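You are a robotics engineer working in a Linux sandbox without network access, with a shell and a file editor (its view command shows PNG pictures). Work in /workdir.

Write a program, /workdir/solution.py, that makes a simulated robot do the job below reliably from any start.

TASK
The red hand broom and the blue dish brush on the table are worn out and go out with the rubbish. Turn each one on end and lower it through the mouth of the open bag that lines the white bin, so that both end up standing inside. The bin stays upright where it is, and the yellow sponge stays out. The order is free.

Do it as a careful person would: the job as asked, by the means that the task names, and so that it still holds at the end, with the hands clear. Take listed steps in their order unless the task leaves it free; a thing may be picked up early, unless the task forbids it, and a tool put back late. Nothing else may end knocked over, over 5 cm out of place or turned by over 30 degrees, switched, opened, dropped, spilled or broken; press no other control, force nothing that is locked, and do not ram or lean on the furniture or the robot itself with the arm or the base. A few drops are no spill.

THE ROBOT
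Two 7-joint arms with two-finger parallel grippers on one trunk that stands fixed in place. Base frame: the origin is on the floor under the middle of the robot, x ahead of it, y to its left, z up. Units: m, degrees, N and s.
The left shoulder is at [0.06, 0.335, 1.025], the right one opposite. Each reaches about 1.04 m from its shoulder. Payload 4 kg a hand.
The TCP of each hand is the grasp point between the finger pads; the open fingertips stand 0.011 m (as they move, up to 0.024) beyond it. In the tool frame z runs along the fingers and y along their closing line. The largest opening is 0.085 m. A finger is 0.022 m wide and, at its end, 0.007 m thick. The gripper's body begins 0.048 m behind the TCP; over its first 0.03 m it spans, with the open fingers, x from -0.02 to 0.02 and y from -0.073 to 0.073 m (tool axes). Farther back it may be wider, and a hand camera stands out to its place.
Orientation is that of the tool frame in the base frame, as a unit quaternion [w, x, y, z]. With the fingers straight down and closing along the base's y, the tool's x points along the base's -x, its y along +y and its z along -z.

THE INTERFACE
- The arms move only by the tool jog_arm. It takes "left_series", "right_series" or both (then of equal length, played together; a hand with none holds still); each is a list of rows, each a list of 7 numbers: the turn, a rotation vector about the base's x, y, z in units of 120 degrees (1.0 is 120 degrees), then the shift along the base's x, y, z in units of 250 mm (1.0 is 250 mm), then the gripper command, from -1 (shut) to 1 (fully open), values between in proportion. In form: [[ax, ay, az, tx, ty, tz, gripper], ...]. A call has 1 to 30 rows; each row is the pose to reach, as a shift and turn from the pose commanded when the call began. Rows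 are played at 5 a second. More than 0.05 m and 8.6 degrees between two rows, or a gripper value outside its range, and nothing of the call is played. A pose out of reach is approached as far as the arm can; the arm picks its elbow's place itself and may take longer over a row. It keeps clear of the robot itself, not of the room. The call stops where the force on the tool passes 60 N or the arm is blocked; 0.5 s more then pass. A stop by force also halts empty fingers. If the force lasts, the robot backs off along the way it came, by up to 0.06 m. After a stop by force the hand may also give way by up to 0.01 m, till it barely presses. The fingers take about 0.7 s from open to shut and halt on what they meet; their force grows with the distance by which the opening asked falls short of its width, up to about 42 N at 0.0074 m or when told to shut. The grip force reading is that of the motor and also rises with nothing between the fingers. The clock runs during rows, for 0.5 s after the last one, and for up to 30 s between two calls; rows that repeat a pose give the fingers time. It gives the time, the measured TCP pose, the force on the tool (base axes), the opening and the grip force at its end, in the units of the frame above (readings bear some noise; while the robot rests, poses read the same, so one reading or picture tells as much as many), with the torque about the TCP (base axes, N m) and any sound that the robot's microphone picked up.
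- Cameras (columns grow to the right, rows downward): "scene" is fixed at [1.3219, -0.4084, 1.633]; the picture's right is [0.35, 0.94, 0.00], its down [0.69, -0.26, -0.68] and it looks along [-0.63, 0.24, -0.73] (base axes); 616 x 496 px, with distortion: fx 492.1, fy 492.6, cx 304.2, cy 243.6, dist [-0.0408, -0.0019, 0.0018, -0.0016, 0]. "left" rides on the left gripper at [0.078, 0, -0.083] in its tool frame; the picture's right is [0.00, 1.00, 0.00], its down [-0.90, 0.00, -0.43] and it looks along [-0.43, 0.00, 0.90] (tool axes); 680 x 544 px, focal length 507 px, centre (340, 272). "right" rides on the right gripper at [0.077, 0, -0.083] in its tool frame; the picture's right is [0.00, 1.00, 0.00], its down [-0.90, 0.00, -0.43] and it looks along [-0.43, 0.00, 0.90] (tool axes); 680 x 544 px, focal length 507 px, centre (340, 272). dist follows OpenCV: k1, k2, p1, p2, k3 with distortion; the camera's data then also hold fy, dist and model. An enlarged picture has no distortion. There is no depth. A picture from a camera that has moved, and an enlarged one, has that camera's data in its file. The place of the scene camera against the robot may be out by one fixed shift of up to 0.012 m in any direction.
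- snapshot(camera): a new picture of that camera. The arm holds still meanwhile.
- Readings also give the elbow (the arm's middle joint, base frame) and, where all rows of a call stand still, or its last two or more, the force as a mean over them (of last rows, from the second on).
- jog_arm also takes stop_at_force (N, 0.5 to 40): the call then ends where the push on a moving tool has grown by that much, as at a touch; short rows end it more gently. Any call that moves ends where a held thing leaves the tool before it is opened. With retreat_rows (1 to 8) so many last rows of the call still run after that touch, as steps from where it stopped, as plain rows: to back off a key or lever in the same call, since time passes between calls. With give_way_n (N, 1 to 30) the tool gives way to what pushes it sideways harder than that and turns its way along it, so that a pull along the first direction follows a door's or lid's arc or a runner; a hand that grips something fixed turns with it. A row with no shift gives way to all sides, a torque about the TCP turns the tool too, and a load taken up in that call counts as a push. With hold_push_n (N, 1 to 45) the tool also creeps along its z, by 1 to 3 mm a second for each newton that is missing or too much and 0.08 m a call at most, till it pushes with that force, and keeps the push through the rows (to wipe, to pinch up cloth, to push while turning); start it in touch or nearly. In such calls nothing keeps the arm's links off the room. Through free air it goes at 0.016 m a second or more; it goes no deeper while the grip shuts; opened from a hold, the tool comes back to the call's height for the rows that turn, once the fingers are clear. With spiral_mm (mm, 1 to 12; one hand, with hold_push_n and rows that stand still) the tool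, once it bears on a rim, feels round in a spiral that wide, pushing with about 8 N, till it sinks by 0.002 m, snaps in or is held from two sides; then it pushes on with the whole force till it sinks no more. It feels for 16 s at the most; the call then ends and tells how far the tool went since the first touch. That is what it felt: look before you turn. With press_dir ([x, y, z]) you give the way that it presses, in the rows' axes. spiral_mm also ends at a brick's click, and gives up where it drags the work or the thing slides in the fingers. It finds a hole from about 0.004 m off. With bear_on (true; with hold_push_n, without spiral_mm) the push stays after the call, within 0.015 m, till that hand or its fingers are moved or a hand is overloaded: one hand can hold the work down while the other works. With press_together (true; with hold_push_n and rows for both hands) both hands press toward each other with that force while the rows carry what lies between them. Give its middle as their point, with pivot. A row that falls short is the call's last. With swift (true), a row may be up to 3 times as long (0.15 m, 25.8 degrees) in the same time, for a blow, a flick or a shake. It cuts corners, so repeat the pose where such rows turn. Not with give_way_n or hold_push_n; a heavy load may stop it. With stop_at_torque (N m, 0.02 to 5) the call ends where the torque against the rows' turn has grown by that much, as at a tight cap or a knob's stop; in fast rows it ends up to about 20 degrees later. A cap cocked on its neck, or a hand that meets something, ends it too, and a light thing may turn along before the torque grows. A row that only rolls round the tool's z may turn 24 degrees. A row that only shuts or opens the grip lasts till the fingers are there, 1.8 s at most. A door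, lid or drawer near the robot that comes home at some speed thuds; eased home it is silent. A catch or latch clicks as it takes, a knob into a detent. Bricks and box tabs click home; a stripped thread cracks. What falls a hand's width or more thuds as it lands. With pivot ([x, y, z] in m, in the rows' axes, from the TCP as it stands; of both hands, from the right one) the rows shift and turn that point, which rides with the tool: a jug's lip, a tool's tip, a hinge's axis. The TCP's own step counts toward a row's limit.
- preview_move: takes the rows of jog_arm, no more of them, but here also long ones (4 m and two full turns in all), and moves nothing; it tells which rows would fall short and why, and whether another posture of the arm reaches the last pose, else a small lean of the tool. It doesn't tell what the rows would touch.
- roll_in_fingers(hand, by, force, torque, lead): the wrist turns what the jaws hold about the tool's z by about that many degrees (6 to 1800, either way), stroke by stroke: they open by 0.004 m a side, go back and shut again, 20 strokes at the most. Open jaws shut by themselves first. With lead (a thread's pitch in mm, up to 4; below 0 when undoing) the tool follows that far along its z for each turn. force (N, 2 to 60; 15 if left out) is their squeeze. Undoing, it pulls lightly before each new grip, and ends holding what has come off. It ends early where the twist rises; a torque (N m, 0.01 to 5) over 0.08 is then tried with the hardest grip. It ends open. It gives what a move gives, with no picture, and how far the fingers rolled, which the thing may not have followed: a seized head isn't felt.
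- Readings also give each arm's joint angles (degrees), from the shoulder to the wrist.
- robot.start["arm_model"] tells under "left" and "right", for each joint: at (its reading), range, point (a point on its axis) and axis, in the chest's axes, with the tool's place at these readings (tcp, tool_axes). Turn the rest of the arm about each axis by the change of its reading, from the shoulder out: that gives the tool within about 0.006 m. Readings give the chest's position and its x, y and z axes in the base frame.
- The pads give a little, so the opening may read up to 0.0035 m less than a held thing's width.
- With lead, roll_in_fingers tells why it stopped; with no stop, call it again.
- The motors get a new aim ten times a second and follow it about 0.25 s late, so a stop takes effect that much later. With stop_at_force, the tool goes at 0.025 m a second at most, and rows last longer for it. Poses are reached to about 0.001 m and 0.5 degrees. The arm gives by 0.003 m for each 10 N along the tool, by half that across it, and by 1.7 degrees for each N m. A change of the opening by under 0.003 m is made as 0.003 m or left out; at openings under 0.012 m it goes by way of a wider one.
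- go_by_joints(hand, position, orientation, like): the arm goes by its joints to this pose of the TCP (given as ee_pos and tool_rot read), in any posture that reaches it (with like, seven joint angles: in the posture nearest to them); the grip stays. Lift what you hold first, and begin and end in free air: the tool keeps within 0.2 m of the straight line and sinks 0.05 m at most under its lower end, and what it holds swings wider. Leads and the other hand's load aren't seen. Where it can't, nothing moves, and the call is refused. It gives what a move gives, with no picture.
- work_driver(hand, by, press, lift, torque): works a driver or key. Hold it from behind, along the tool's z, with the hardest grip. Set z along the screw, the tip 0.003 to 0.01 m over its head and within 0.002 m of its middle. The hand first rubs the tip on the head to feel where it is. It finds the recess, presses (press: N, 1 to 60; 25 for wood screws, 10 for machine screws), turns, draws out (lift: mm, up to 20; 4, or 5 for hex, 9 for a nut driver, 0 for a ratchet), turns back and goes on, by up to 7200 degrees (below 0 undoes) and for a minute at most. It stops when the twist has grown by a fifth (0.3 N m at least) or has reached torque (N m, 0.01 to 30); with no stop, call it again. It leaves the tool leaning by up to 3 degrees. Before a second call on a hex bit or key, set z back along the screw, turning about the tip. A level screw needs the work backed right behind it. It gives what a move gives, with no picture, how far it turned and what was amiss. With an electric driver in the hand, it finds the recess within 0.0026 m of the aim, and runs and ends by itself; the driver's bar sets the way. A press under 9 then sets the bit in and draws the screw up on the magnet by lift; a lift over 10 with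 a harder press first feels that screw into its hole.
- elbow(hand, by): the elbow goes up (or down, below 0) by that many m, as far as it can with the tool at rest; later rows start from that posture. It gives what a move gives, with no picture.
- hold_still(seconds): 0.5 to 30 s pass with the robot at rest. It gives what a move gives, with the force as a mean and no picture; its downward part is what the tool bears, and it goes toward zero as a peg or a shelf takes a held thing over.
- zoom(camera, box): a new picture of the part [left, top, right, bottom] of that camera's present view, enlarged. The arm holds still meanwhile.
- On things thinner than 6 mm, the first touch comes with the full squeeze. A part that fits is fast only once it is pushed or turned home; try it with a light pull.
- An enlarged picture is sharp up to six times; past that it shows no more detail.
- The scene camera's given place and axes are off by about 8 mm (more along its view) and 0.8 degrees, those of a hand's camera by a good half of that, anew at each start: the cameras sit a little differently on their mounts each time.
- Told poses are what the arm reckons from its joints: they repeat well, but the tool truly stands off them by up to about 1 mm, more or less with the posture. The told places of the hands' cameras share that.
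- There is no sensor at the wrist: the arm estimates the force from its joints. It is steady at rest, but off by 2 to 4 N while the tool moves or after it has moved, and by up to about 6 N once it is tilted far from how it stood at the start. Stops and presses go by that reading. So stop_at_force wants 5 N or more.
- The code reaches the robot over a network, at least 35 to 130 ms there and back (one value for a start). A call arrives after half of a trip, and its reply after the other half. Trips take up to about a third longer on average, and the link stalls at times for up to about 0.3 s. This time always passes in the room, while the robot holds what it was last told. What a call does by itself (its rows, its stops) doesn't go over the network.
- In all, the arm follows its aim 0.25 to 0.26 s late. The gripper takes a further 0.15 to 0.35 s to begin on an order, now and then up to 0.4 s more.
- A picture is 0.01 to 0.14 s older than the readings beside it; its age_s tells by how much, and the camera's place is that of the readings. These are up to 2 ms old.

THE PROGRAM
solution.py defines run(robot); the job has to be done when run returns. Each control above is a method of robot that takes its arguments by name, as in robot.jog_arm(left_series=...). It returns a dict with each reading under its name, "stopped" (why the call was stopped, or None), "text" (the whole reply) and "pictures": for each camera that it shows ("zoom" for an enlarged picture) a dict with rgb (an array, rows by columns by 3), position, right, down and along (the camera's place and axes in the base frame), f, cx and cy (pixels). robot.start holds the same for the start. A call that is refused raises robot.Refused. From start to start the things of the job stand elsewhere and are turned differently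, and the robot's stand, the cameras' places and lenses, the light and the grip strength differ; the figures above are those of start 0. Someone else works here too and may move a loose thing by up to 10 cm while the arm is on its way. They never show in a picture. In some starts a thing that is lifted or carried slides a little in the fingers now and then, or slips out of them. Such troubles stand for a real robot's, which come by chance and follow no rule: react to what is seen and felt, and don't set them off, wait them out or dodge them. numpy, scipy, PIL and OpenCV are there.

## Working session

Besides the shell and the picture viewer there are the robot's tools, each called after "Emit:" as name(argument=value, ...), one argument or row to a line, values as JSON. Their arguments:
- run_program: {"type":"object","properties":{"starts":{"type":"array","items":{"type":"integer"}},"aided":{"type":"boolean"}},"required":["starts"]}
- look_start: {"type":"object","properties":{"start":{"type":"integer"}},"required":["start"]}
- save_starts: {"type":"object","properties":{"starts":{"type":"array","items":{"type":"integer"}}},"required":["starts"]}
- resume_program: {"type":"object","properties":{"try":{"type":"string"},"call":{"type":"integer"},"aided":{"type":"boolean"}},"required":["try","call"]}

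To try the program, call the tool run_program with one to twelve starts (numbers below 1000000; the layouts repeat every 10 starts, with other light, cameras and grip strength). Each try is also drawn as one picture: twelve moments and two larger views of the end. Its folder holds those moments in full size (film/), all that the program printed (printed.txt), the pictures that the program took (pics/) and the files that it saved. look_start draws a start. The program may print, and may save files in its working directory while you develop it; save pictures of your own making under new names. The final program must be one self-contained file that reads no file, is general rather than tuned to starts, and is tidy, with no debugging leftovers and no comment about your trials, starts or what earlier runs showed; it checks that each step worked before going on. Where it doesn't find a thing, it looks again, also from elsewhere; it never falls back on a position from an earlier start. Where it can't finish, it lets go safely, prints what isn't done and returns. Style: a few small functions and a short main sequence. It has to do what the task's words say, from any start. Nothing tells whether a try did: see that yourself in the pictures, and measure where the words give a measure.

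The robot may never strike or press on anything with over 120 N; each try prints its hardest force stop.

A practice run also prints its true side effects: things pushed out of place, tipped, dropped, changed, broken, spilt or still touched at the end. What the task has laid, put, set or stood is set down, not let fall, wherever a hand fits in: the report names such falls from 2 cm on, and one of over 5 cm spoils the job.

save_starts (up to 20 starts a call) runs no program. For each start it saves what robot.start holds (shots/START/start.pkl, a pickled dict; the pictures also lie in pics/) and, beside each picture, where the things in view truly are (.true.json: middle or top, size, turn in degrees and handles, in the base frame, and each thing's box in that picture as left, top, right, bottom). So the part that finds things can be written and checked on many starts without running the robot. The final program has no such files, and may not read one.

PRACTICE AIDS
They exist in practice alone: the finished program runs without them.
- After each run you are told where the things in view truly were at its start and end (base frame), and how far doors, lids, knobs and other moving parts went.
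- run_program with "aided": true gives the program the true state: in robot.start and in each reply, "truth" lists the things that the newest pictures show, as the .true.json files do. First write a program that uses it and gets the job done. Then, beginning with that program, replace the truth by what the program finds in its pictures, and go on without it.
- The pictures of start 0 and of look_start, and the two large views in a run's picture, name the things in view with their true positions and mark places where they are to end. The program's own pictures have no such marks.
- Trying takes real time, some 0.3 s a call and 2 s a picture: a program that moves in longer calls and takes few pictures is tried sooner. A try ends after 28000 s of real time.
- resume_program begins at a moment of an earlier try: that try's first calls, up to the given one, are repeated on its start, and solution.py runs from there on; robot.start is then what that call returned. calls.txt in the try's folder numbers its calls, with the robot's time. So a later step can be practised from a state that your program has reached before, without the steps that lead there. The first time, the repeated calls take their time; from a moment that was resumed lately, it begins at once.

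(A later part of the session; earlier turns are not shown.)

View /workdir/runs/043_start1/film.png

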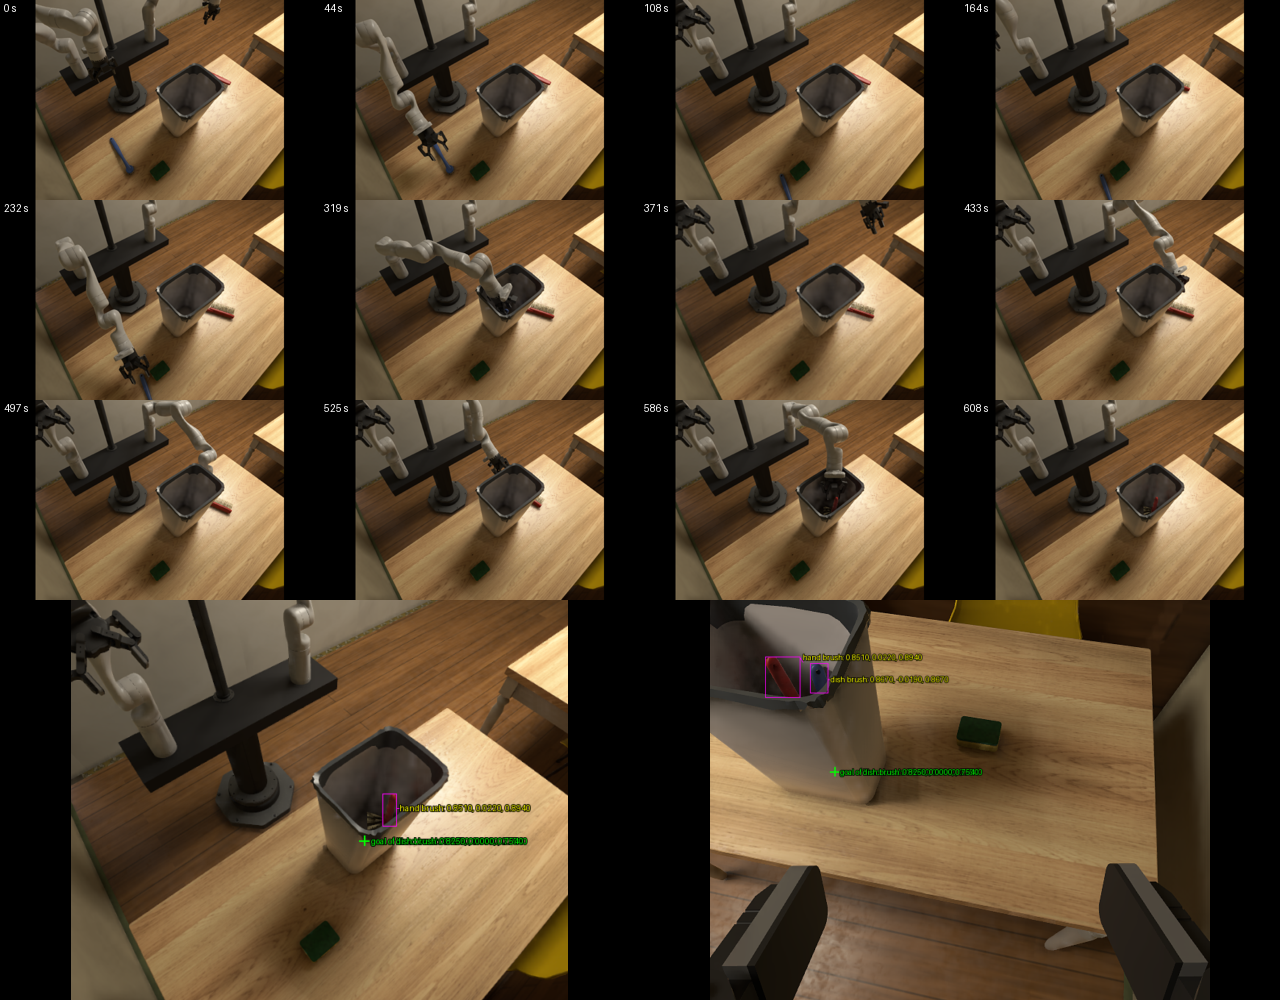

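```bash
cd /workdir; ls dev; cat dev/build.sh; wc -l dev/p*.py; cat dev/p1_model.py dev/p2_plan.py
```

```text
a1.py
a1head.py
a2.py
a3.py
a4.py
base.py
build.sh
c1.py
c2.py
cam.py
data.py
dbg.py
e1.py
e2.py
feas.py
final_040.py
fits.py
mont.py
old1
old_p1.py
old_p2.py
p1_model.py
p2_plan.py
p3_vision.py
p4_rig.py
p5_job.py
rels.py
runpics.py
s_cal.py
s_drop.py
s_rel.py
s_rel2.py
s_rel3.py
s_shape.py
s_shape2.py
shape.py
sim.py
sim2.py
slips.py
spy.py
t_51.py
t_all.py
t_ax.py
t_bin.py
t_cal.py
t_cal2.py
t_cls.py
t_de.py
t_dead.py
t_eval.py
t_hand.py
t_ins.py
t_ins2.py
t_ins3.py
t_ins4.py
t_mc.py
t_plan.py
t_rake.py
t_rake2.py
t_rec.py
t_route.py
t_sc.py
t_slide.py
t_some.py
t_stand.py
t_sw.py
t_tab.py
t_tool.py
v_bare.py
v_mask.py
x_drag.py
x_fall.py
x_lift.py
x_reach.py
x_stress.py
x_where.py
#!/bin/bash
cd /workdir/dev
if [ "$1" = final ]; then cat p1_model.py p2_plan.py p3_vision.py p4_rig.py p5_job.py | grep -v 'DEBUG' > ../solution.py
else cat p1_model.py p2_plan.py p3_vision.py p4_rig.py p5_job.py dbg.py $@ > ../solution.py; fi
python3 -m py_compile ../solution.py && wc -l ../solution.py
  223 dev/p1_model.py
  295 dev/p2_plan.py
  253 dev/p3_vision.py
   95 dev/p4_rig.py
  281 dev/p5_job.py
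 1147 total
"""Stand the red hand broom and the blue dish brush on end in the lined bin.

Each tool is taken at a slant by the end of its handle, so that the hand can follow it through
the mouth of the bag and set it down on the bottom. A tool that cannot be taken like that is
first laid down again, turned, on a free part of the table.
"""
from contextlib import contextmanager, suppress
from dataclasses import dataclass, field, replace
from functools import partial
from itertools import product

import cv2
import numpy as np
from scipy.spatial.transform import Rotation

# ---------------------------------------------------------------- shapes (m); balls are x, y, z, r

TABLE_Z, BOTTOM_Z, RIM_Z = 0.75, 0.754, 1.11
MOUTH = np.array([0.131, 0.096])                   # inner half sizes of the bin at its rim
NOOK = (0.11, 0.075, 0)                            # where a handle rests in a corner of the bin
TAPER, CORNER, CUFF = 0.028, 0.035, 0.014
WORK_AREA = np.array([[0.63, -0.53], [1.0, 0.53]])  # the part of the table that things are laid on
FALL_AREA = np.array([[0.58, -0.64], [0.96, 0.64]])  # the part from which they can be picked up again
SIDE_WALL_Y = -0.70
UP = np.array([0.0, 0.0, 1.0])
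HANDS = ("left", "right")
CAMERAS = {"left": 0.002, "right": 0.002, "scene": 0.02}   # how far each may sit off its told place
RNG = np.random.default_rng(0)


def chain(*knots, step):
    """Balls in a row through the given ones."""
    runs = [np.linspace(a, b, int(np.linalg.norm(np.subtract(a, b)[:3]) / step) + 1, endpoint=False)
            for a, b in zip(knots, knots[1:])]
    return np.vstack(runs + [knots[-1]])


def mirrored(balls):
    return np.vstack([balls, np.multiply(balls, [1, -1, 1, 1])])


def hand_balls(opening):
    y = opening / 2
    side = [(0.008, y + 0.004, 0.02, 0.0035), (-0.008, y + 0.004, 0.02, 0.0035), (0, y + 0.005, 0.003, 0.012),
            (0, y + 0.01, -0.016, 0.015), (0, y / 2 + 0.033, -0.037, 0.017), (0, y / 4 + 0.044, -0.057, 0.018),
            (0, 0.053, -0.078, 0.018), (0, 0.02, -0.075, 0.025), (0.065, 0.033, -0.154, 0.018)]
    camera = [(0.081, 0, -0.1, 0.02), (0.055, 0, -0.115, 0.01), (0.065, 0, -0.154, 0.018), (-0.04, 0, -0.103, 0.021)]
    wrist = chain((0, 0, -0.125, 0.04), (0, 0, -0.275, 0.04), (0, 0, -0.31, 0.055), step=0.026)
    return np.vstack([mirrored(side), camera, wrist])


@dataclass(eq=False)
class Tool:
    """A brush in its own frame: x runs from the handle to the head, the bristles point along -z."""
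    name: str
    colour: str
    ribs: list             # rows of balls that, with their mirror images, make up the plastic
    bristles: np.ndarray
    rolls: tuple           # how it can be rolled when it lies on the table
    handle_end: tuple      # where it is held to be put into the bin
    holds: list            # where it can be held to be laid down again, the best first
    poise: float           # the slope toward its bristles at which it balances on its head
    lean: float            # how much more it has to slope to settle into a corner; 0 if it stands unaided
    pose: np.ndarray = None
    misses: list = field(default_factory=list)   # poses in which the fingers did not find it

    def __post_init__(self):
        self.plastic = mirrored(np.vstack([chain(*rib, step=0.007) for rib in self.ribs]))
        self.balls = np.vstack([mirrored(chain(*rib, step=0.03)) for rib in self.ribs] + [self.bristles])

    def propped(self):
        """Whether it leans on something and does not lie."""
        return bool(abs(self.pose[2, 0]) > 0.35)

    def rest(self, roll):
        """The pose in which it lies on the table with that roll, heading along x."""
        poses = pose(turn=euler("YX", np.arange(-15, 15), roll))
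        poses = raised(poses, TABLE_Z - lowest(placed(poses, self.balls)))
        return poses[placed(poses, self.balls)[..., 2].mean(-1).argmin()]


def new_tools():
    circle = np.array([(np.cos(a), np.sin(a), 0, 0) for a in np.radians(range(0, 360, 45))])
    dish = Tool("dish brush", "blue",
                [[(-0.118, 0, -0.0102, 0.0102), (-0.1, 0.003, -0.01, 0.0085), (-0.05, 0.0025, -0.006, 0.0093),
                  (0, 0.0005, 0.005, 0.008), (0.05, 0.001, 0.0133, 0.007), (0.098, 0.004, 0.0103, 0.0085)],
                 list((0.0955, 0, 0.0085, 0.008) + 0.0125 * circle[:5])],
                (0.097, 0, -0.01, 0.01) + 0.015 * circle,
                (0, 100, -100, 150, -150), (-0.095, 0, -0.009),
                [(0.015, 0, 0.008), (-0.04, 0, -0.003), (0.06, 0, 0.013), (-0.095, 0, -0.009)], 0.13, 0.1)
    broom = Tool("hand broom", "red",
                 [[(-0.136, 0, 0.029, 0.006), (-0.12, 0.002, 0.028, 0.009), (-0.002, 0.002, 0.021, 0.0095)],
                  [(-0.014, 0.009, 0.015, 0.008), (0.1, 0.009, 0.015, 0.008), (0.133, 0.005, 0.015, 0.008)]],
                 np.vstack([chain((0, 0, z, 0.018), (0.124, 0, z, 0.018), step=0.03) for z in (-0.021, 0)]),
                 (0, 90, -90, 180), (-0.104, 0, 0.027),
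                 [(-0.045, 0, 0.023), (0.03, 0, 0.012), (-0.11, 0, 0.027), (0.1, 0, 0.012)], 0.09, 0.0)
    return [dish, broom]


# ---------------------------------------------------------------- geometry; poses are 4 x 4 matrices

def pose(position=(0, 0, 0), turn=np.eye(3)):
    position = np.asarray(position, float)
    out = np.zeros(np.broadcast_shapes(position.shape[:-1], np.shape(turn)[:-2]) + (4, 4))
    out[..., :3, :3], out[..., :3, 3], out[..., 3, 3] = turn, position, 1
    return out


def about(axis, degrees):
    """Turns about a unit axis."""
    k, angle = np.cross(np.eye(3), axis), np.radians(degrees)[..., None, None]
    return np.eye(3) + np.sin(angle) * k + (1 - np.cos(angle)) * (k @ k)


def euler(axes, *degrees):
    """Turns about the named axes of the moving frame, one after the other."""
    turn = np.eye(3)
    for axis, angle in zip(axes, degrees):
        turn = turn @ about(np.eye(3)["XYZ".index(axis)], angle)
    return turn


def placed(frame, balls):
    """Balls or points given in a frame (or in many), in the base frame."""
    balls = np.atleast_2d(balls)
    centres = balls[:, :3] @ np.swapaxes(frame[..., :3, :3], -1, -2) + frame[..., None, :3, 3]
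    return np.concatenate([centres, np.broadcast_to(balls[:, 3:], centres.shape[:-1] + (balls.shape[1] - 3,))], -1)


def place_of(frame):
    """x, y and heading."""
    return frame[0, 3], frame[1, 3], np.degrees(np.arctan2(frame[1, 0], frame[0, 0]))


def lowest(balls):
    return (balls[..., 2] - balls[..., 3]).min(-1)


def raised(frame, height):
    return pose(np.multiply.outer(height, UP)) @ frame


def apart(a, b):
    """Distance (m) and angle (degrees) between two poses."""
    turn = Rotation.from_matrix(a[:3, :3] @ b[:3, :3].T)
    return np.linalg.norm(a[:3, 3] - b[:3, 3]), np.degrees(turn.magnitude())


def on_table(point):
    return 0.48 < point[0] < 1.25 and abs(point[1]) < 0.78


def excess(x):
    return np.maximum(x, 0)


def beyond_lining(points, bin_pose):
    """How far points lie outside the bin's inner wall, measured level; below 0 inside."""
    local = np.abs((points[..., :2] - bin_pose[:2, 3]) @ bin_pose[:2, :2])
    inset = TAPER * np.clip((RIM_Z - points[..., 2]) / (RIM_Z - BOTTOM_Z), 0, 1)
    u, v = (local[..., i] - MOUTH[i] + inset + CORNER for i in (0, 1))
    return np.hypot(excess(u), excess(v)) + np.minimum(np.maximum(u, v), 0) - CORNER


def gap_to_bin(balls, bin_pose, keep="outside"):
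    """The room that balls have, if they are to stay outside the bin, inside it, or just off its wall."""
    out, above = beyond_lining(balls, bin_pose), balls[..., 2] - RIM_Z
    level = {"outside": out - CUFF, "inside": -out, "wall": np.maximum(out - CUFF, -out)}[keep]
    return np.where(above > 0, np.hypot(excess(level), above), np.maximum(level, above)) - balls[..., 3]


def gap_between(balls, others):
    squares = (balls[..., :3] ** 2).sum(-1)[..., None] - 2 * balls[..., :3] @ others[:, :3].T + (others[:, :3] ** 2).sum(-1)
    return (np.sqrt(excess(squares)) - others[:, 3]).min(-1, initial=1.0) - balls[..., 3]


@dataclass
class Room:
    """What an arm has to keep clear of."""
    bin_pose: np.ndarray
    things: np.ndarray

    def gap(self, balls):
        wall = balls[..., 1] - balls[..., 3] - SIDE_WALL_Y
        return np.min([wall, gap_to_bin(balls, self.bin_pose), gap_between(balls, self.things)], (0, -1))


class Arm:
    """Kinematics of one arm, for many postures (degrees) at once."""

    def __init__(self, hand, start):
        model = {key: np.array(value) for key, value in start["arm_model"][hand].items()}
        chest = pose(start["chest position"], np.transpose(start["chest axes"]))
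        self.hand, self.side = hand, 1 if hand == "left" else -1
        self.zero, self.points = model["at"], placed(chest, model["point"])
        self.axes = [chest[:3, :3] @ axis / np.linalg.norm(axis) for axis in model["axis"]]
        self.tool = chest @ pose(model["tcp"], Rotation.from_matrix(model["tool_axes"].T).as_matrix())
        self.low, self.high = model["range"].T + [[15, 10, 15, 10, 15, 8, 12], [-15, -10, -15, -6, -15, -8, -12]]

    def reach(self, q):
        """The tool's pose and the elbow's place."""
        frame = np.eye(4)
        for i, (axis, point) in enumerate(zip(self.axes, self.points)):
            turn = about(axis, q[..., i] - self.zero[i])
            frame = frame @ pose(point - turn @ point, turn)
            if i == 3:
                elbow = placed(frame, point)[..., 0, :]
        return frame @ self.tool, elbow

    def body(self, q, opening):
        """The tool's pose, and the hand and forearm as balls."""
        tool, elbow = self.reach(q)
        balls = placed(tool, hand_balls(opening))
        share = np.linspace(0.2, 1, 5)[:, None]
        forearm = balls[..., -1:, :] * (1 - share) + np.insert(elbow, 3, 0.055, -1)[..., None, :] * share
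        return tool, np.concatenate([balls, forearm], -2)

    def overrun(self, q):
        return excess(q - self.high) + excess(self.low - q)

    def usual(self, swivel=0, roll=0):
        """A posture with the elbow up, to start a search from."""
        return np.array([-swivel, 25, self.side * 1.2 * swivel, 75, 0, 55, roll], float)


# ---------------------------------------------------------------- planning

WIDEST, OPEN, RELEASE, HOLDING = 0.085, 0.066, 0.044, 0.024     # finger openings
LIFT, DRAG = 0.06, 0.11                           # how high a tool is lifted; how far it is dragged
MARGIN = 0.014                                    # the room a hand needs
LONGEST_REACH = 0.725                             # from the shoulder to the wrist


class Trouble(Exception):
    """A step that did not work."""


class DeadEnd(Trouble):
    """A trouble that trying again does not mend."""


def joined(*parts):
    """Residuals side by side; the first part gives the number of guesses."""
    return np.concatenate([part.reshape(parts[0].shape[:2] + (-1,)) for part in parts], -1)


def descend(residuals, q, rounds=40):
    """Damped least squares from many guesses at once; gives the results and their costs."""
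    q = np.array(q, float)
    unit = np.eye(q.shape[1])
    nudges = np.vstack([0 * unit[0], 0.01 * unit])[:, None, :]
    r, damping = residuals(q + nudges), np.full(len(q), 1e-5)
    for _ in range(rounds):
        slope = np.moveaxis(r[1:] - r[0], 0, 1) / 0.01
        normal = slope @ np.swapaxes(slope, 1, 2) + damping[:, None, None] * unit
        trial = q - np.linalg.solve(normal, slope @ r[0][..., None])[..., 0]
        r_trial = residuals(trial + nudges)
        better = (r_trial[0] ** 2).sum(-1) < (r[0] ** 2).sum(-1)
        q[better], r[:, better] = trial[better], r_trial[:, better]
        damping *= np.where(better, 0.4, 5)
    return q, (r[0] ** 2).sum(-1)


def posture_for(arm, target, seeds=None):
    """A posture with a high elbow that puts the tool at the target, or None."""
    if seeds is None:
        seeds = [arm.usual(swivel, roll) for swivel, roll in product((-35, 0, 35), (-140, 0, 140))]

    def residuals(q):
        tool, elbow = arm.reach(q)
        return joined((tool - target)[..., :3, :] * [0.2, 0.2, 0.2, 1], 0.01 * arm.overrun(q),
                      0.02 * (elbow[..., 2] - 1.45), 1e-5 * q)

    q, cost = descend(residuals, seeds)
    best = q[cost.argmin()]
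    distance, angle = apart(arm.reach(best)[0], target)
    return best if distance < 0.003 and angle < 1.5 and arm.overrun(best).max() < 2 else None


def within_reach(arm, tools):
    wrist = tools[..., :3, 3] - 0.31 * tools[..., :3, 2]
    return np.linalg.norm(wrist - arm.points[1], axis=-1) < LONGEST_REACH


def hover(grasp):
    """The pose above and behind a grasp from which the hand sees the handle and comes down."""
    return pose(0.055 * UP - 0.07 * grasp[..., :3, 2]) @ grasp


def grasps(tool, spot, pitches, camera_sides, skews=(0,), depth=0.0):
    """Hand poses on a spot of the handle, the best first. Pitch is the angle from the fingers' line to the head."""
    point = placed(tool.pose, spot)[0] - depth * UP
    rolls = (0, 12, -12, 22, -22, 32, -32) + (60, -60, 90, -90, 120, -120, 150, -150, 180) * tool.propped()
    skew, roll, pitch, side = np.transpose(list(product(skews, rolls, pitches, camera_sides)))
    turn = euler("ZYXYZ", place_of(tool.pose)[2] + skew, -np.degrees(np.arcsin(tool.pose[2, 0])), roll, 90 + pitch, side)
    poses = pose(point - 0.003 * turn[:, :, 2], turn)
    lift = excess(TABLE_Z + 0.0015 - lowest(placed(poses, hand_balls(OPEN))))
    poses = raised(poses, lift)
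    astride = gap_between(placed(poses, hand_balls(OPEN)), placed(tool.pose, tool.balls)).min(-1) > 0.003
    return poses[astride & (lift <= max(0.013, min(0.018, lift[0] + 0.002)))]


def hold_of(tool, grasp):
    """The tool's pose in the hand once the pads have turned it square to their closing line."""
    along, across = grasp[:3, 1] @ tool.pose[:3, 0], grasp[:3, 1] @ np.cross(UP, tool.pose[:3, 0])
    skew = np.degrees(np.arctan2(along * np.sign(across), abs(across) + 1e-6))
    return np.linalg.inv(pose(grasp[:3, 3], about(UP, skew) @ grasp[:3, :3])) @ tool.pose


def free_grasps(arm, poses, room, opening=OPEN):
    """Which of the grasps are in reach and leave the hand room, on the way down too."""
    way = np.stack([poses, hover(poses), raised(poses, LIFT)])
    balls = placed(way, hand_balls(opening))
    return (within_reach(arm, way) & (room.gap(balls) > MARGIN) & (lowest(balls) > TABLE_Z - 0.002)).all(0)


def approach(arm, grasp, room, opening=OPEN):
    """The posture above a grasp from which the arm can come down to it, or None."""
    low = posture_for(arm, grasp)
    high = None if low is None else posture_for(arm, hover(grasp), [low])
    if high is not None and room.gap(arm.body(np.array([low, high]), opening)[1]).min() > MARGIN - 0.002:
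        return high
    return None


def end_grasps(tool):
    """Grasps that point the tool away from the hand's camera, as the way into the bin needs it."""
    if placed(tool.pose, tool.handle_end)[0, 2] > TABLE_Z + 0.04:
        return grasps(tool, tool.handle_end, (54, 47), (0,), depth=0.0095)
    return grasps(tool, tool.handle_end, (43, 49, 55), (0,))


def plan_end_grasp(arm, tool, room):
    """A grasp on the end of the handle with the posture above it, or None."""
    poses = end_grasps(tool)
    for grasp in poses[free_grasps(arm, poses, room)]:
        q = approach(arm, grasp, room)
        if q is not None:
            return grasp, q
    return None


def ways_to_lie(tool):
    """The tool as it lies or, if it leans on something, as it could be laid down."""
    x, y, heading = place_of(tool.pose)
    spot = pose([x, y, 0], euler("Z", heading))
    return [replace(tool, pose=spot @ tool.rest(roll)) for roll in tool.rolls] if tool.propped() else [tool]


def better_places(arm, lying, next_grasp, room):
    """Poses on the table in which the arm can take a lying tool by the given grasp, the best first."""
    low, high = WORK_AREA
    x, y, heading = np.transpose(list(product(np.arange(low[0], 0.82, 0.03), np.arange(low[1], high[1], 0.04), range(-180, 180, 15))))
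    turn = (heading - place_of(lying.pose)[2] + 180) % 360 - 180
    moves = pose(np.column_stack([x, y, 0 * x]), euler("Z", turn)) @ pose(-lying.pose[:3, 3] * [1, 1, 0])
    balls = placed(moves @ lying.pose, lying.balls)
    feet = balls[:, balls[0, :, 2] - balls[0, :, 3] < TABLE_Z + 0.012, :2]
    room_left = np.minimum(room.gap(balls), room.gap(placed(moves @ next_grasp, hand_balls(OPEN))))
    good = ((feet > low) & (feet < high)).all((1, 2)) & (room_left > 0.04)
    good[good] = free_grasps(arm, pose([0.02, 0, 0]) @ moves[good] @ next_grasp, room)
    cost = np.hypot(x - lying.pose[0, 3], y - lying.pose[1, 3]) + 2 * excess(0.08 - room_left) + np.abs(x - 0.68)
    cost += 0.001 * (np.abs(turn) + np.abs(heading) + 5 * excess(np.abs(heading) - 60))
    return moves[good][np.argsort(cost[good])] @ lying.pose


def plan_relaying(arms, tool, places, room):
    """A way to lay the tool at one of the places: the arm, its grasp and posture, and the same for the new place; or None."""
    for skews, hold, arm in product([(0,), (22, -22, 42, -42)], tool.holds, arms):
        poses = grasps(tool, hold, (90, 75, 105, 60, 120, 45, 135, 32, 148), (0, 180), skews)
        for grasp in poses[free_grasps(arm, poses, room)][:30]:
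            targets = places[:300] @ np.linalg.inv(hold_of(tool, grasp))
            targets = targets[free_grasps(arm, targets, room)][:3]
            q = approach(arm, grasp, room) if len(targets) else None
            for target in () if q is None else targets:
                q_new = approach(arm, target, room)
                if q_new is not None and np.abs(q_new - q).max() < 230:
                    return arm, grasp, q, target, q_new
    return None


def touches(tool):
    """Hand poses in which the shut fingertips just rest on the tool, near the table."""
    balls, fingers = placed(tool.pose, tool.balls), hand_balls(0)
    spots = placed(tool.pose, tool.holds + [tool.bristles[:, :3].mean(0)])
    spot, heading, pitch = np.transpose(list(product(range(len(spots)), range(-90, 91, 10), (30, 40, 50, 62, 75))))
    turn = euler("ZYZ", heading, 90 + pitch, 180)
    poses = pose(spots[spot] - turn @ fingers[1, :3], turn)
    for _ in range(10):
        gaps = gap_between(placed(poses, fingers), balls)
        poses = raised(poses, excess(-gaps.min(-1)))
    return poses[(gaps[:, 1] < 0.003) & (gaps.min(-1) > -0.001) & (poses[:, 2, 3] < TABLE_Z + 0.1)]


def plan_dragging(arm, tool, room):
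    """A way to draw the tool toward the open table under the fingertips: the touch, the posture above it and the shift; or None."""
    poses = touches(tool)
    poses = poses[free_grasps(arm, poses, room, 0)]
    index, heading = np.divmod(np.arange(18 * len(poses)), 18)
    shifts = pose(DRAG * euler("Z", 20 * heading)[..., 0])
    poses, ends, drawn = poses[index], shifts @ poses[index], placed(shifts @ tool.pose, tool.balls)
    good = free_grasps(arm, ends, room, 0) & (drawn[..., 0].min(-1) > FALL_AREA[0, 0]) & (gap_to_bin(drawn, room.bin_pose).min(-1) > 0)
    cost = np.linalg.norm(drawn[..., :2].mean(-2) - [0.7, 0.36 * arm.side], axis=-1) + 3 * excess(0.02 - room.gap(drawn))
    cost += 0.3 * np.linalg.norm(poses[:, :2, 3] - tool.pose[:2, 3], axis=-1) + 0.03 * poses[:, 2, 2]
    for i in np.flatnonzero(good)[np.argsort(cost[good])][:60]:
        q = approach(arm, poses[i], room, 0)
        if q is not None and approach(arm, ends[i], room, 0) is not None:
            return poses[i], q, shifts[i]
    return None


def plan_insertion(arm, tool, held, bin_pose, contents, near=None):
    """Postures from above the mouth down to the bottom of the bin, the gap left under the tool, and a cost.

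    A tool that cannot stand unaided ends leaning toward a corner near its foot, which keeps it on end."""
    head, tail = tool.balls[:, 0].max(), tool.balls[:, 0].min()
    ends = [(head, 0, 0.01), (tail, 0, 0.01 + tool.poise * (head - tail))]
    middle = bin_pose[:3, 3] * [1, 1, 0] + BOTTOM_Z * UP
    u, v, facing = np.transpose(list(product((1, -1), (1, -1), (-80, -40, 0, 40, 80))))
    corner = placed(bin_pose, np.column_stack([u, v, 0 * u]) * NOOK)
    aim = (corner if tool.lean else 0.8 * middle + 0.2 * corner)[:, :2]
    facing = euler("Z", facing)[:, :, 0]

    def stance(frame):
        foot, top = np.moveaxis(placed(frame @ held, ends), -2, 0)
        return foot, (top - foot) / (head - tail)

    def rough(q):
        frame = arm.reach(q)[0]
        foot, axis = stance(frame)
        return joined(foot - middle - 0.13 * UP, 0.1 * (axis - UP), 0.04 * (frame[..., :3, 2] - facing),
                      0.02 * arm.overrun(q), 1e-4 * q[..., [2, 4, 6]])

    def fit(q, height, margin):
        frame, body = arm.body(q, RELEASE)
        load = placed(frame @ held, tool.balls)
        gaps = np.concatenate([gap_to_bin(body, bin_pose, "wall"), gap_to_bin(load, bin_pose, "inside") + 0.005], -1)
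        crowding = excess(0.03 - gap_between(np.concatenate([body, load], -2), contents))
        return frame, joined(excess(margin - gaps), 12 * excess(0.012 - gaps), 4 * (lowest(load) - height),
                             crowding, 0.02 * arm.overrun(q))

    def standing(q):
        frame, common = fit(q, BOTTOM_Z, 0.022)
        foot, axis = stance(frame)
        fall = aim - foot[..., :2]
        lean = tool.lean * fall / np.linalg.norm(fall, axis=-1, keepdims=True)
        return joined(common, 0.4 * (axis[..., :2] - lean), 0.35 * fall, 1e-4 * q[..., [2, 4, 6]])

    seeds = descend(rough, [arm.usual()] * len(corner))[0]
    if near is not None:
        seeds[::5] = near
    q, cost = descend(standing, seeds, rounds=80)
    cost = np.sqrt(cost)
    best = (cost if near is None else cost + 2e-4 * np.abs(q - near).max(-1)).argmin()
    DEBUG.update(corner=corner[best,:2], costs=cost.reshape(4, -1).min(1))
    path = [q[best]]
    bottom = lowest(placed(arm.reach(path[0])[0] @ held, tool.balls))
    for height in np.linspace(bottom, RIM_Z + 0.04, 14)[1:]:
        def rising(q):
            frame, common = fit(q, height, min(0.035, 0.022 + 0.15 * (height - bottom)))
            foot, axis = stance(frame)
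            return joined(common, 8e-4 * (q - path[-1]), 0.03 * axis[..., :2], 0.1 * (foot - middle)[..., :2] * (height > 1))

        path.append(descend(rising, [path[-1]], rounds=20)[0][0])
    return np.array(path[::-1]), bottom - BOTTOM_Z, cost[best]


def fall_risk(load, room):
    """The chance that a carried tool, should it slip, would leave the table, get out of reach or hit something.

    On end it topples any way. Held level it falls straight from a small height, but from higher up it swings far back."""
    axis, middle = load[..., 0, :3] - load[..., -1, :3], load[..., :3].mean(-2)
    axis /= np.linalg.norm(axis, axis=-1, keepdims=True)
    height, level, steep = excess(lowest(load) - TABLE_Z)[..., None], axis[..., :2], axis[..., 2:] ** 2
    landing = middle[..., :2] + (0.15 * steep + 0.15 * height) * level
    scatter = np.hypot(0.02 + 0.08 * steep + 0.15 * height * (1 - steep / 2), 0.22 * np.tanh(height / 0.2) * level * (1 - steep))
    margins = np.array([landing - FALL_AREA[0], FALL_AREA[1] - landing])
    astray = (0.5 - 0.5 * np.tanh(margins / scatter)).sum((0, -1))
    aside = np.minimum(beyond_lining(load, room.bin_pose), gap_between(load * [1, 1, 0, 1], room.things * [1, 1, 0, 1]))
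    return astray + 0.25 * (1 - np.tanh(aside / scatter.mean(-1, keepdims=True))).mean(-1)


def plan_route(arm, q0, q1, room, load=None):
    """Postures from q0 to q1 that keep clear of the room; a load (balls, tool frame) is carried where it would fall safely."""
    share, waves = np.linspace(0, 1, 25)[:, None], np.arange(1, 4 if load is None else 7)
    line, bends = q0 + share * (q1 - q0), np.sin(np.pi * share * waves) / waves

    def judge(shape):
        path = line + bends @ shape.reshape(shape.shape[:-1] + (-1, 7))
        frame, balls = arm.body(path, OPEN if load is None else HOLDING)
        risk = 0 * path[..., 0]
        if load is not None:
            carried = placed(frame, load)
            strides = np.linalg.norm(np.gradient(frame, axis=-3) * [0.2, 0.2, 0.2, 1], axis=(-1, -2))
            risk, balls = strides * fall_risk(carried, room), np.concatenate([balls, carried], -2)
        gap = np.minimum(room.gap(balls), lowest(balls) - TABLE_Z + 0.015)
        return path, gap, joined(np.diff(path, axis=-2) / 55, 22 * excess(0.055 - gap), 10 * np.sqrt(risk), 0.2 * arm.overrun(path))

    for spread in (12, 25, 45):
        shapes = spread * np.linspace(0, 1, 200)[:, None] * RNG.standard_normal((200, 7 * len(waves)))
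        shapes = shapes[np.argsort((judge(shapes[None])[2][0] ** 2).sum(-1))[:3]]
        shapes, cost = descend(lambda shape: judge(shape)[2], shapes, rounds=20)
        path, gap = (part[0, cost.argmin()] for part in judge(shapes[None])[:2])
        DEBUG.update(rc=cost)
        if gap.min() > min(0.025, gap[0] - 0.004, gap[-1] - 0.004):
            return path
    raise Trouble(f"no free way for the {arm.hand} arm")


def lookout(arm, aside=0.0):
    """The posture in which the hand waits, high up, and its camera sees the table."""
    return posture_for(arm, pose([0.48, (0.36 + aside) * arm.side, 1.36], euler("ZYZ", (100 * aside - 12) * arm.side, 128, 180)))


def over_bin(arm, bin_pose):
    """A posture in which the hand's camera sees the bottom of the bin, or None."""
    dx, dy, _ = bin_pose[:3, 3] - arm.points[1]
    heading = pose(bin_pose[:3, 3], euler("Z", np.degrees(np.arctan2(dy, dx))))
    return posture_for(arm, heading @ pose([-0.08, 0, RIM_Z + 0.1], euler("YZ", 136, 180)))
```

```bash
cd /workdir; cat dev/p4_rig.py dev/p5_job.py
```

```text
# ---------------------------------------------------------------- moving

class Rig:
    """The robot with its newest readings."""

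    def __init__(self, robot):
        self.robot, self.state = robot, dict(robot.start)
        self.arms = [Arm(hand, robot.start) for hand in HANDS]
        self.command, self.shifts = dict.fromkeys(HANDS, 1.0), {}

    def call(self, control, **arguments):
        try:
            reply = getattr(self.robot, control)(**arguments)
        except self.robot.Refused as refusal:
            raise Trouble(f"{control} was refused: {refusal}") from refusal
        self.state.update(reply)
        return reply

    def picture(self, camera):
        return self.call("snapshot", camera=camera)["pictures"][camera]

    def calibrate(self, arm, start_pose):
        """Learns where the hand's camera sits, from the open fingers before two backgrounds."""
        pictures = self.robot.start["pictures"][arm.hand], self.picture(arm.hand)
        self.shifts[arm] = camera_shift([(View(picture, 0), hand) for picture, hand in zip(pictures, (start_pose, self.tool(arm)))])

    def look(self):
        shifts = {arm.hand: self.tool(arm)[:3, :3] @ shift for arm, shift in self.shifts.items()}
        return [View(self.picture(camera), error, shifts.get(camera, 0.0)) for camera, error in CAMERAS.items()]

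    def tool(self, arm):
        w, x, y, z = self.state[f"{arm.hand}_tool_rot"]
        return pose(self.state[f"{arm.hand}_ee_pos"], Rotation.from_quat([x, y, z, w]).as_matrix())

    def joints(self, arm):
        return np.array(self.state[f"{arm.hand}_joint angles"])

    def holding(self, arm):
        return self.command[arm.hand] < 0 and 0.005 < self.state[f"{arm.hand}_grip_width"] < 0.045 \
            and self.state[f"{arm.hand}_gripper_force"] > 5

    def fingers(self, arm, opening):
        command = 2 * opening / WIDEST - 1
        if command != self.command[arm.hand]:
            self.command[arm.hand] = command
            self.call("jog_arm", **{f"{arm.hand}_series": [[0.0] * 6 + [command]] * 3})

    def glide(self, arm, poses, pace=1.0, **options):
        """Moves through the poses in straight lines; gives the reason if the arm was stopped."""
        poses = list(poses)
        for _ in range(20):
            origin = here = self.tool(arm)
            rows = []
            while poses and len(rows) < 20:
                distance, angle = apart(here, poses[0])
                steps = max(1, int(np.ceil(max(distance / 0.04, angle / 8) / pace)))
                turn = Rotation.from_matrix(poses[0][:3, :3] @ here[:3, :3].T).as_rotvec() / steps
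                here = pose(here[:3, 3] + (poses[0] - here)[:3, 3] / steps, Rotation.from_rotvec(turn).as_matrix() @ here[:3, :3])
                turned = Rotation.from_matrix(here[:3, :3] @ origin[:3, :3].T).as_rotvec(degrees=True)
                rows.append(np.r_[turned / 120, (here - origin)[:3, 3] / 0.25, self.command[arm.hand]].tolist())
                poses = poses[1:] if steps == 1 else poses
            stopped = self.call("jog_arm", **{f"{arm.hand}_series": rows}, **options)["stopped"]
            if stopped:
                return stopped
            distance, angle = apart(self.tool(arm), here)
            if distance > 0.02 or angle > 8:
                return f"fell short by {distance:.3f} m and {angle:.0f} degrees"
            if not poses:
                break
        return None

    def take_posture(self, arm, q):
        """Swings the elbow to where it was planned, if the arm has chosen another place for it and there is a way."""
        if np.abs(self.joints(arm) - q).max() > 15:
            target = arm.reach(q)[0]
            x, y, z, w = Rotation.from_matrix(target[:3, :3]).as_quat().tolist()
            with suppress(Trouble):
                self.call("go_by_joints", hand=arm.hand, position=target[:3, 3].tolist(), orientation=[w, x, y, z], like=q.tolist())

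    def move(self, arm, poses, pace=0.6, **options):
        """A glide that has to get there."""
        stopped = self.glide(arm, poses, pace, **options)
        if stopped:
            raise Trouble(f"the {arm.hand} arm stopped: {stopped}")

    def travel(self, arm, q, room, load=None):
        """Takes the arm through free air to a posture."""
        path = plan_route(arm, self.joints(arm), q, room, load)
        for part in (path[2:13:2], path[14::2]):
            self.move(arm, arm.reach(part)[0], 1.0)
            self.take_posture(arm, part[-1])
        if load is not None and not self.holding(arm):
            raise Trouble(f"the {arm.hand} hand lost its load")


# ---------------------------------------------------------------- the job

STEPS = 24      # the most looks and carries spent on a tool in one go


@contextmanager
def reporting():
    """Prints a trouble and goes on."""
    try:
        yield
    except Trouble as trouble:
        print(trouble)


class Job:
    """The steps of the job, and what is known of the table."""

    def __init__(self, robot):
        self.rig, self.tools, self.binned = Rig(robot), new_tools(), []
        self.bin_pose, self.sponge = pose([0.85, 0, 0]), np.zeros((0, 4))

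    def balls_of(self, tools):
        return np.vstack([np.zeros((0, 4))] + [placed(tool.pose, tool.balls) for tool in tools if tool.pose is not None])

    def room(self, arm, but=None):
        """What is in the way of this arm, apart from one tool."""
        other = next(a for a in self.rig.arms if a is not arm)
        lying = self.balls_of(tool for tool in self.tools if tool is not but and tool not in self.binned)
        return Room(self.bin_pose, np.vstack([other.body(self.rig.joints(other), OPEN)[1][::2], self.sponge, lying]))

    def withdraw(self, arm, aside=0.0):
        q = lookout(arm, aside)
        if apart(self.rig.tool(arm), arm.reach(q)[0])[0] > 0.02:
            self.rig.travel(arm, q, self.room(arm))

    def prepare(self, arm):
        """Lifts the hand over the height of the bin, turns its camera to the table and calibrates it."""
        start_pose = self.rig.tool(arm)
        back = pose([-0.06, 0, 0.08]) @ start_pose
        self.rig.glide(arm, [back, raised(back, excess(RIM_Z + 0.08 - back[2, 3]))])
        self.withdraw(arm)
        self.rig.calibrate(arm, start_pose)

    def see_table(self, views, tools):
        for tool in tools:
            tool.pose = find_on_table(tool, views, self.bin_pose)
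        sponge = find_sponge(views)
        self.sponge = self.sponge if sponge is None else sponge

    def see_bin(self, views):
        """Follows the bin if it no longer stands where it stood."""
        bin_pose, clarity = find_bin(views, self.bin_pose[:2, 3], (0.12, 0.12))
        if clarity > max(1.3 * CLEAR, 1.7 * cuff_contrast(views, np.array([place_of(self.bin_pose)]))[0]):
            self.bin_pose = bin_pose

    def survey(self, wanted):
        """Finds the bin and the things on the table, from other places too unless the wanted tool plainly lies there."""
        views = []
        for aside in (0.0, 0.13, -0.13):
            for arm in self.rig.arms:
                self.rig.fingers(arm, WIDEST)
                self.withdraw(arm, aside)
            views += self.rig.look()
            bin_pose, clarity = find_bin(views)
            if clarity < CLEAR:
                continue
            self.bin_pose, wanted.pose = bin_pose, None
            self.see_table(views, [tool for tool in self.tools if tool not in self.binned])
            if wanted.pose is None:
                if self.see_inside(self.rig.arms[int(bin_pose[1, 3] < 0)], wanted):
                    return
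            elif aside or wanted.pose[2, 2] > 0.9:
                return
        raise DeadEnd(f"the {wanted.name if clarity >= CLEAR else 'bin'} was not found")

    def come_near(self, arm, tool, grasp, q, opening=OPEN):
        """Goes above a planned grasp and looks again; gives the grasp as the tool lies now, or None if it lies elsewhere."""
        planned = tool.pose
        self.use(arm)
        self.rig.fingers(arm, OPEN)
        self.rig.travel(arm, q, self.room(arm))
        views = self.rig.look()
        self.see_bin(views)
        self.see_table(views, [tool])
        if tool.pose is None:
            raise Trouble(f"the {tool.name} is out of sight")
        distance, angle = apart(tool.pose, planned)
        grasp = tool.pose @ np.linalg.inv(planned) @ grasp
        room_left = self.room(arm, tool).gap(placed(grasp, hand_balls(opening)))
        return grasp if distance < 0.03 and angle < 10 and room_left > 0.008 else None

    def drag(self, tool, arm, touch, q, shift):
        """Presses lightly on the tool with the shut fingertips and draws it over the table."""
        rig, touch = self.rig, self.come_near(arm, tool, touch, q, 0)
        if touch is not None:
            rig.fingers(arm, 0)
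            rig.move(arm, [raised(touch, 0.03)])
            rig.glide(arm, [raised(touch, -0.015)], stop_at_force=5)
            rig.glide(arm, [shift @ rig.tool(arm)], 0.3, hold_push_n=7, press_dir=[0, 0, -1])
            rig.glide(arm, [hover(shift @ touch)], 0.6)
            tool.pose = None

    def pick_up(self, arm, tool, grasp, q):
        """Grasps and lifts the tool; gives its pose in the hand, or None if it lies elsewhere by now."""
        rig, grasp = self.rig, self.come_near(arm, tool, grasp, q)
        if grasp is None:
            return None
        held = hold_of(tool, grasp)
        try:
            rig.move(arm, [raised(grasp, 0.04)])
            rig.move(arm, [grasp], stop_at_force=9)
            rig.fingers(arm, 0)
            if apart(np.linalg.inv(self.see_load(arm, tool, held)), np.linalg.inv(held))[0] > 0.025:
                raise Trouble(f"the {tool.name} is not held where it should be")
        except Trouble:
            tool.misses.append(tool.pose)
            rig.fingers(arm, OPEN)
            rig.glide(arm, [hover(grasp)], 0.6)
            raise
        rig.glide(arm, [raised(grasp, LIFT)], 0.5)
        return self.see_load(arm, tool, held)

    def see_load(self, arm, tool, held, views=None):
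        """Checks the hold, and gives the tool's pose in the hand, where it may have slid or swung."""
        if not self.rig.holding(arm):
            raise Trouble(f"the {tool.name} is not in the hand")
        found = find_in_hand(tool, views or self.rig.look(), self.rig.tool(arm), held)
        return held if found is None else found

    def lay_down(self, arm, tool, held, target, q):
        """Carries the tool to a place on the table; wherever it gets, it lowers it until it rests before letting go."""
        rig = self.rig
        try:
            rig.travel(arm, q, self.room(arm, tool), placed(held, tool.balls))
            held = self.see_load(arm, tool, held)
            rig.move(arm, [raised(target, TABLE_Z + 0.025 - lowest(placed(target @ held, tool.balls)))], 0.5)
        finally:
            if rig.holding(arm):
                hand = raised(rig.tool(arm), TABLE_Z - lowest(placed(rig.tool(arm) @ held, tool.balls)))
                rig.glide(arm, [raised(hand, -0.002)], stop_at_force=6)
                tool.pose = hand @ held
                rig.fingers(arm, OPEN)
                rig.glide(arm, [hover(rig.tool(arm))], 0.6)
        self.see_table(rig.look(), [tool])

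    def bring_over_mouth(self, arm, tool, held):
        """Turns the tool on end over the bin; gives the way down, planned for the hold and bin as seen from there."""
        rig, contents, near = self.rig, self.balls_of(self.binned), None
        for _ in range(4):
            path, drop, cost = plan_insertion(arm, tool, held, self.bin_pose, contents, near)
            if drop > 0.03 or cost > 0.3:
                break
            distance, angle = apart(rig.tool(arm), arm.reach(path[0])[0])
            if near is not None and distance < 0.03 and angle < 10:
                return arm.reach(path)[0], held
            rig.travel(arm, path[0], self.room(arm, tool), placed(held, tool.balls))
            views, near = rig.look(), path[-1]
            held = self.see_load(arm, tool, held, views)
            self.see_bin(views)
        raise Trouble(f"the hand cannot follow the {tool.name} into the bin")

    def stand_in_bin(self, arm, tool, held):
        """Lowers the tool until it stands on the bottom, lets go and draws the hand out."""
        rig = self.rig
        for _ in range(2):
            way, held = self.bring_over_mouth(arm, tool, held)
            rig.move(arm, way[:1], 0.5)
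            for part, force in ((way[1:5], 8), (way[5:9], 8), (way[9:12], 8), ([*way[12:], raised(way[-1], -0.02)], 6)):
                if rig.glide(arm, part, stop_at_force=force):
                    break
            depth = rig.tool(arm)[2, 3]
            if depth < way[-1][2, 3] + 0.04 or not rig.holding(arm):
                rig.fingers(arm, RELEASE)
            rig.move(arm, [p for p in way[::-1] if p[2, 3] > depth + 0.01] or way[:1], 0.5)
            if not rig.holding(arm):
                if self.see_inside(arm, tool):
                    return
                raise Trouble(f"the {tool.name} does not show in the bin")
        raise Trouble(f"the {tool.name} was held up on its way down")

    def see_inside(self, arm, tool):
        """Looks into the bin from over its mouth, and tells whether the tool is there."""
        q = over_bin(arm, self.bin_pose)
        if q is not None:
            self.use(arm)
            self.rig.fingers(arm, WIDEST)
            self.rig.travel(arm, q, self.room(arm, tool))
        views = self.rig.look()
        for other in self.binned:
            found = find_in_bin(other, views, self.bin_pose)
            other.pose = other.pose if found is None else found
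        tool.pose = find_in_bin(tool, views, self.bin_pose)
        if tool.pose is not None:
            self.binned.append(tool)
        return tool in self.binned

    def takers(self, tool):
        """The arms that can put the tool into the bin, the one on its side of the bin first."""
        held = np.linalg.inv(end_grasps(tool)[0]) @ tool.pose
        costs = {arm: plan_insertion(arm, tool, held, self.bin_pose, self.balls_of(self.binned))[2] for arm in self.rig.arms}
        able = [arm for arm, cost in costs.items() if cost < max(0.06, 1.3 * min(costs.values()))]
        return sorted(able, key=lambda arm: arm.side * (self.bin_pose[1, 3] - tool.pose[1, 3]))

    def use(self, arm):
        for other in self.rig.arms:
            if other is not arm:
                self.withdraw(other)

    def carry(self, tool, arm, grasp, q, *new_place):
        """Takes the tool to a new place on the table, or else into the bin; it is put back if that fails."""
        held = self.pick_up(arm, tool, grasp, q)
        if held is not None and new_place:
            self.lay_down(arm, tool, held, *new_place)
        elif held is not None:
            try:
                self.stand_in_bin(arm, tool, held)
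            finally:
                if self.rig.holding(arm):
                    self.lay_down(arm, tool, held, grasp, q)

    def next_step(self, tool):
        """The step that takes the tool into the bin, else lays it ready for that, else gets it into the open."""
        arms, ways = self.rig.arms, ways_to_lie(tool)
        takers = self.takers(ways[0])
        for arm in takers:
            plan = plan_end_grasp(arm, tool, self.room(arm, tool))
            if plan:
                return partial(self.carry, tool, arm, *plan)
        ready = [(arm, lying, end_grasps(lying)[0]) for arm, lying in product(takers, ways)]
        in_the_open = [(arm, lying, grasps(lying, tool.holds[0], (90,), (0,))[0]) for arm, lying in product(arms, ways)]
        for arm, lying, next_grasp in ready + in_the_open:
            room = self.room(arm, tool)
            plan = plan_relaying(sorted(arms, key=lambda a: a is not arm), tool, better_places(arm, lying, next_grasp, room), room)
            if plan:
                return partial(self.carry, tool, *plan)
        for arm in sorted(arms, key=lambda a: a.side * (self.bin_pose[1, 3] - tool.pose[1, 3])):
            plan = plan_dragging(arm, tool, self.room(arm, tool))
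            if plan:
                return partial(self.drag, tool, arm, *plan)
        raise DeadEnd(f"no hand can take the {tool.name} where it lies")

    def throw_out(self, tool):
        """Works on a tool until it is in the bin; after each trouble it is looked for anew."""
        tool.pose = None
        for _ in range(STEPS):
            try:
                if tool.pose is None:
                    self.survey(tool)
                else:
                    self.next_step(tool)()
            except Trouble as trouble:
                print(trouble)
                tool.pose = None
                if isinstance(trouble, DeadEnd):
                    return
            if tool in self.binned:
                return

    def finish(self):
        """Draws the hands back and tells what is not done."""
        for arm in self.rig.arms:
            with reporting():
                self.withdraw(arm)
        for tool in self.tools:
            if tool not in self.binned:
                print(f"Not done: the {tool.name} is not in the bin.")
            elif abs(tool.pose[2, 0]) < np.cos(np.radians(50)):
                print(f"Not done: the {tool.name} lies in the bin and does not stand.")


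def run(robot):
    job = Job(robot)
    for arm in job.rig.arms:
        with reporting():
            job.prepare(arm)
    for tool in 2 * job.tools:
        if tool not in job.binned:
            job.throw_out(tool)
    job.finish()
```

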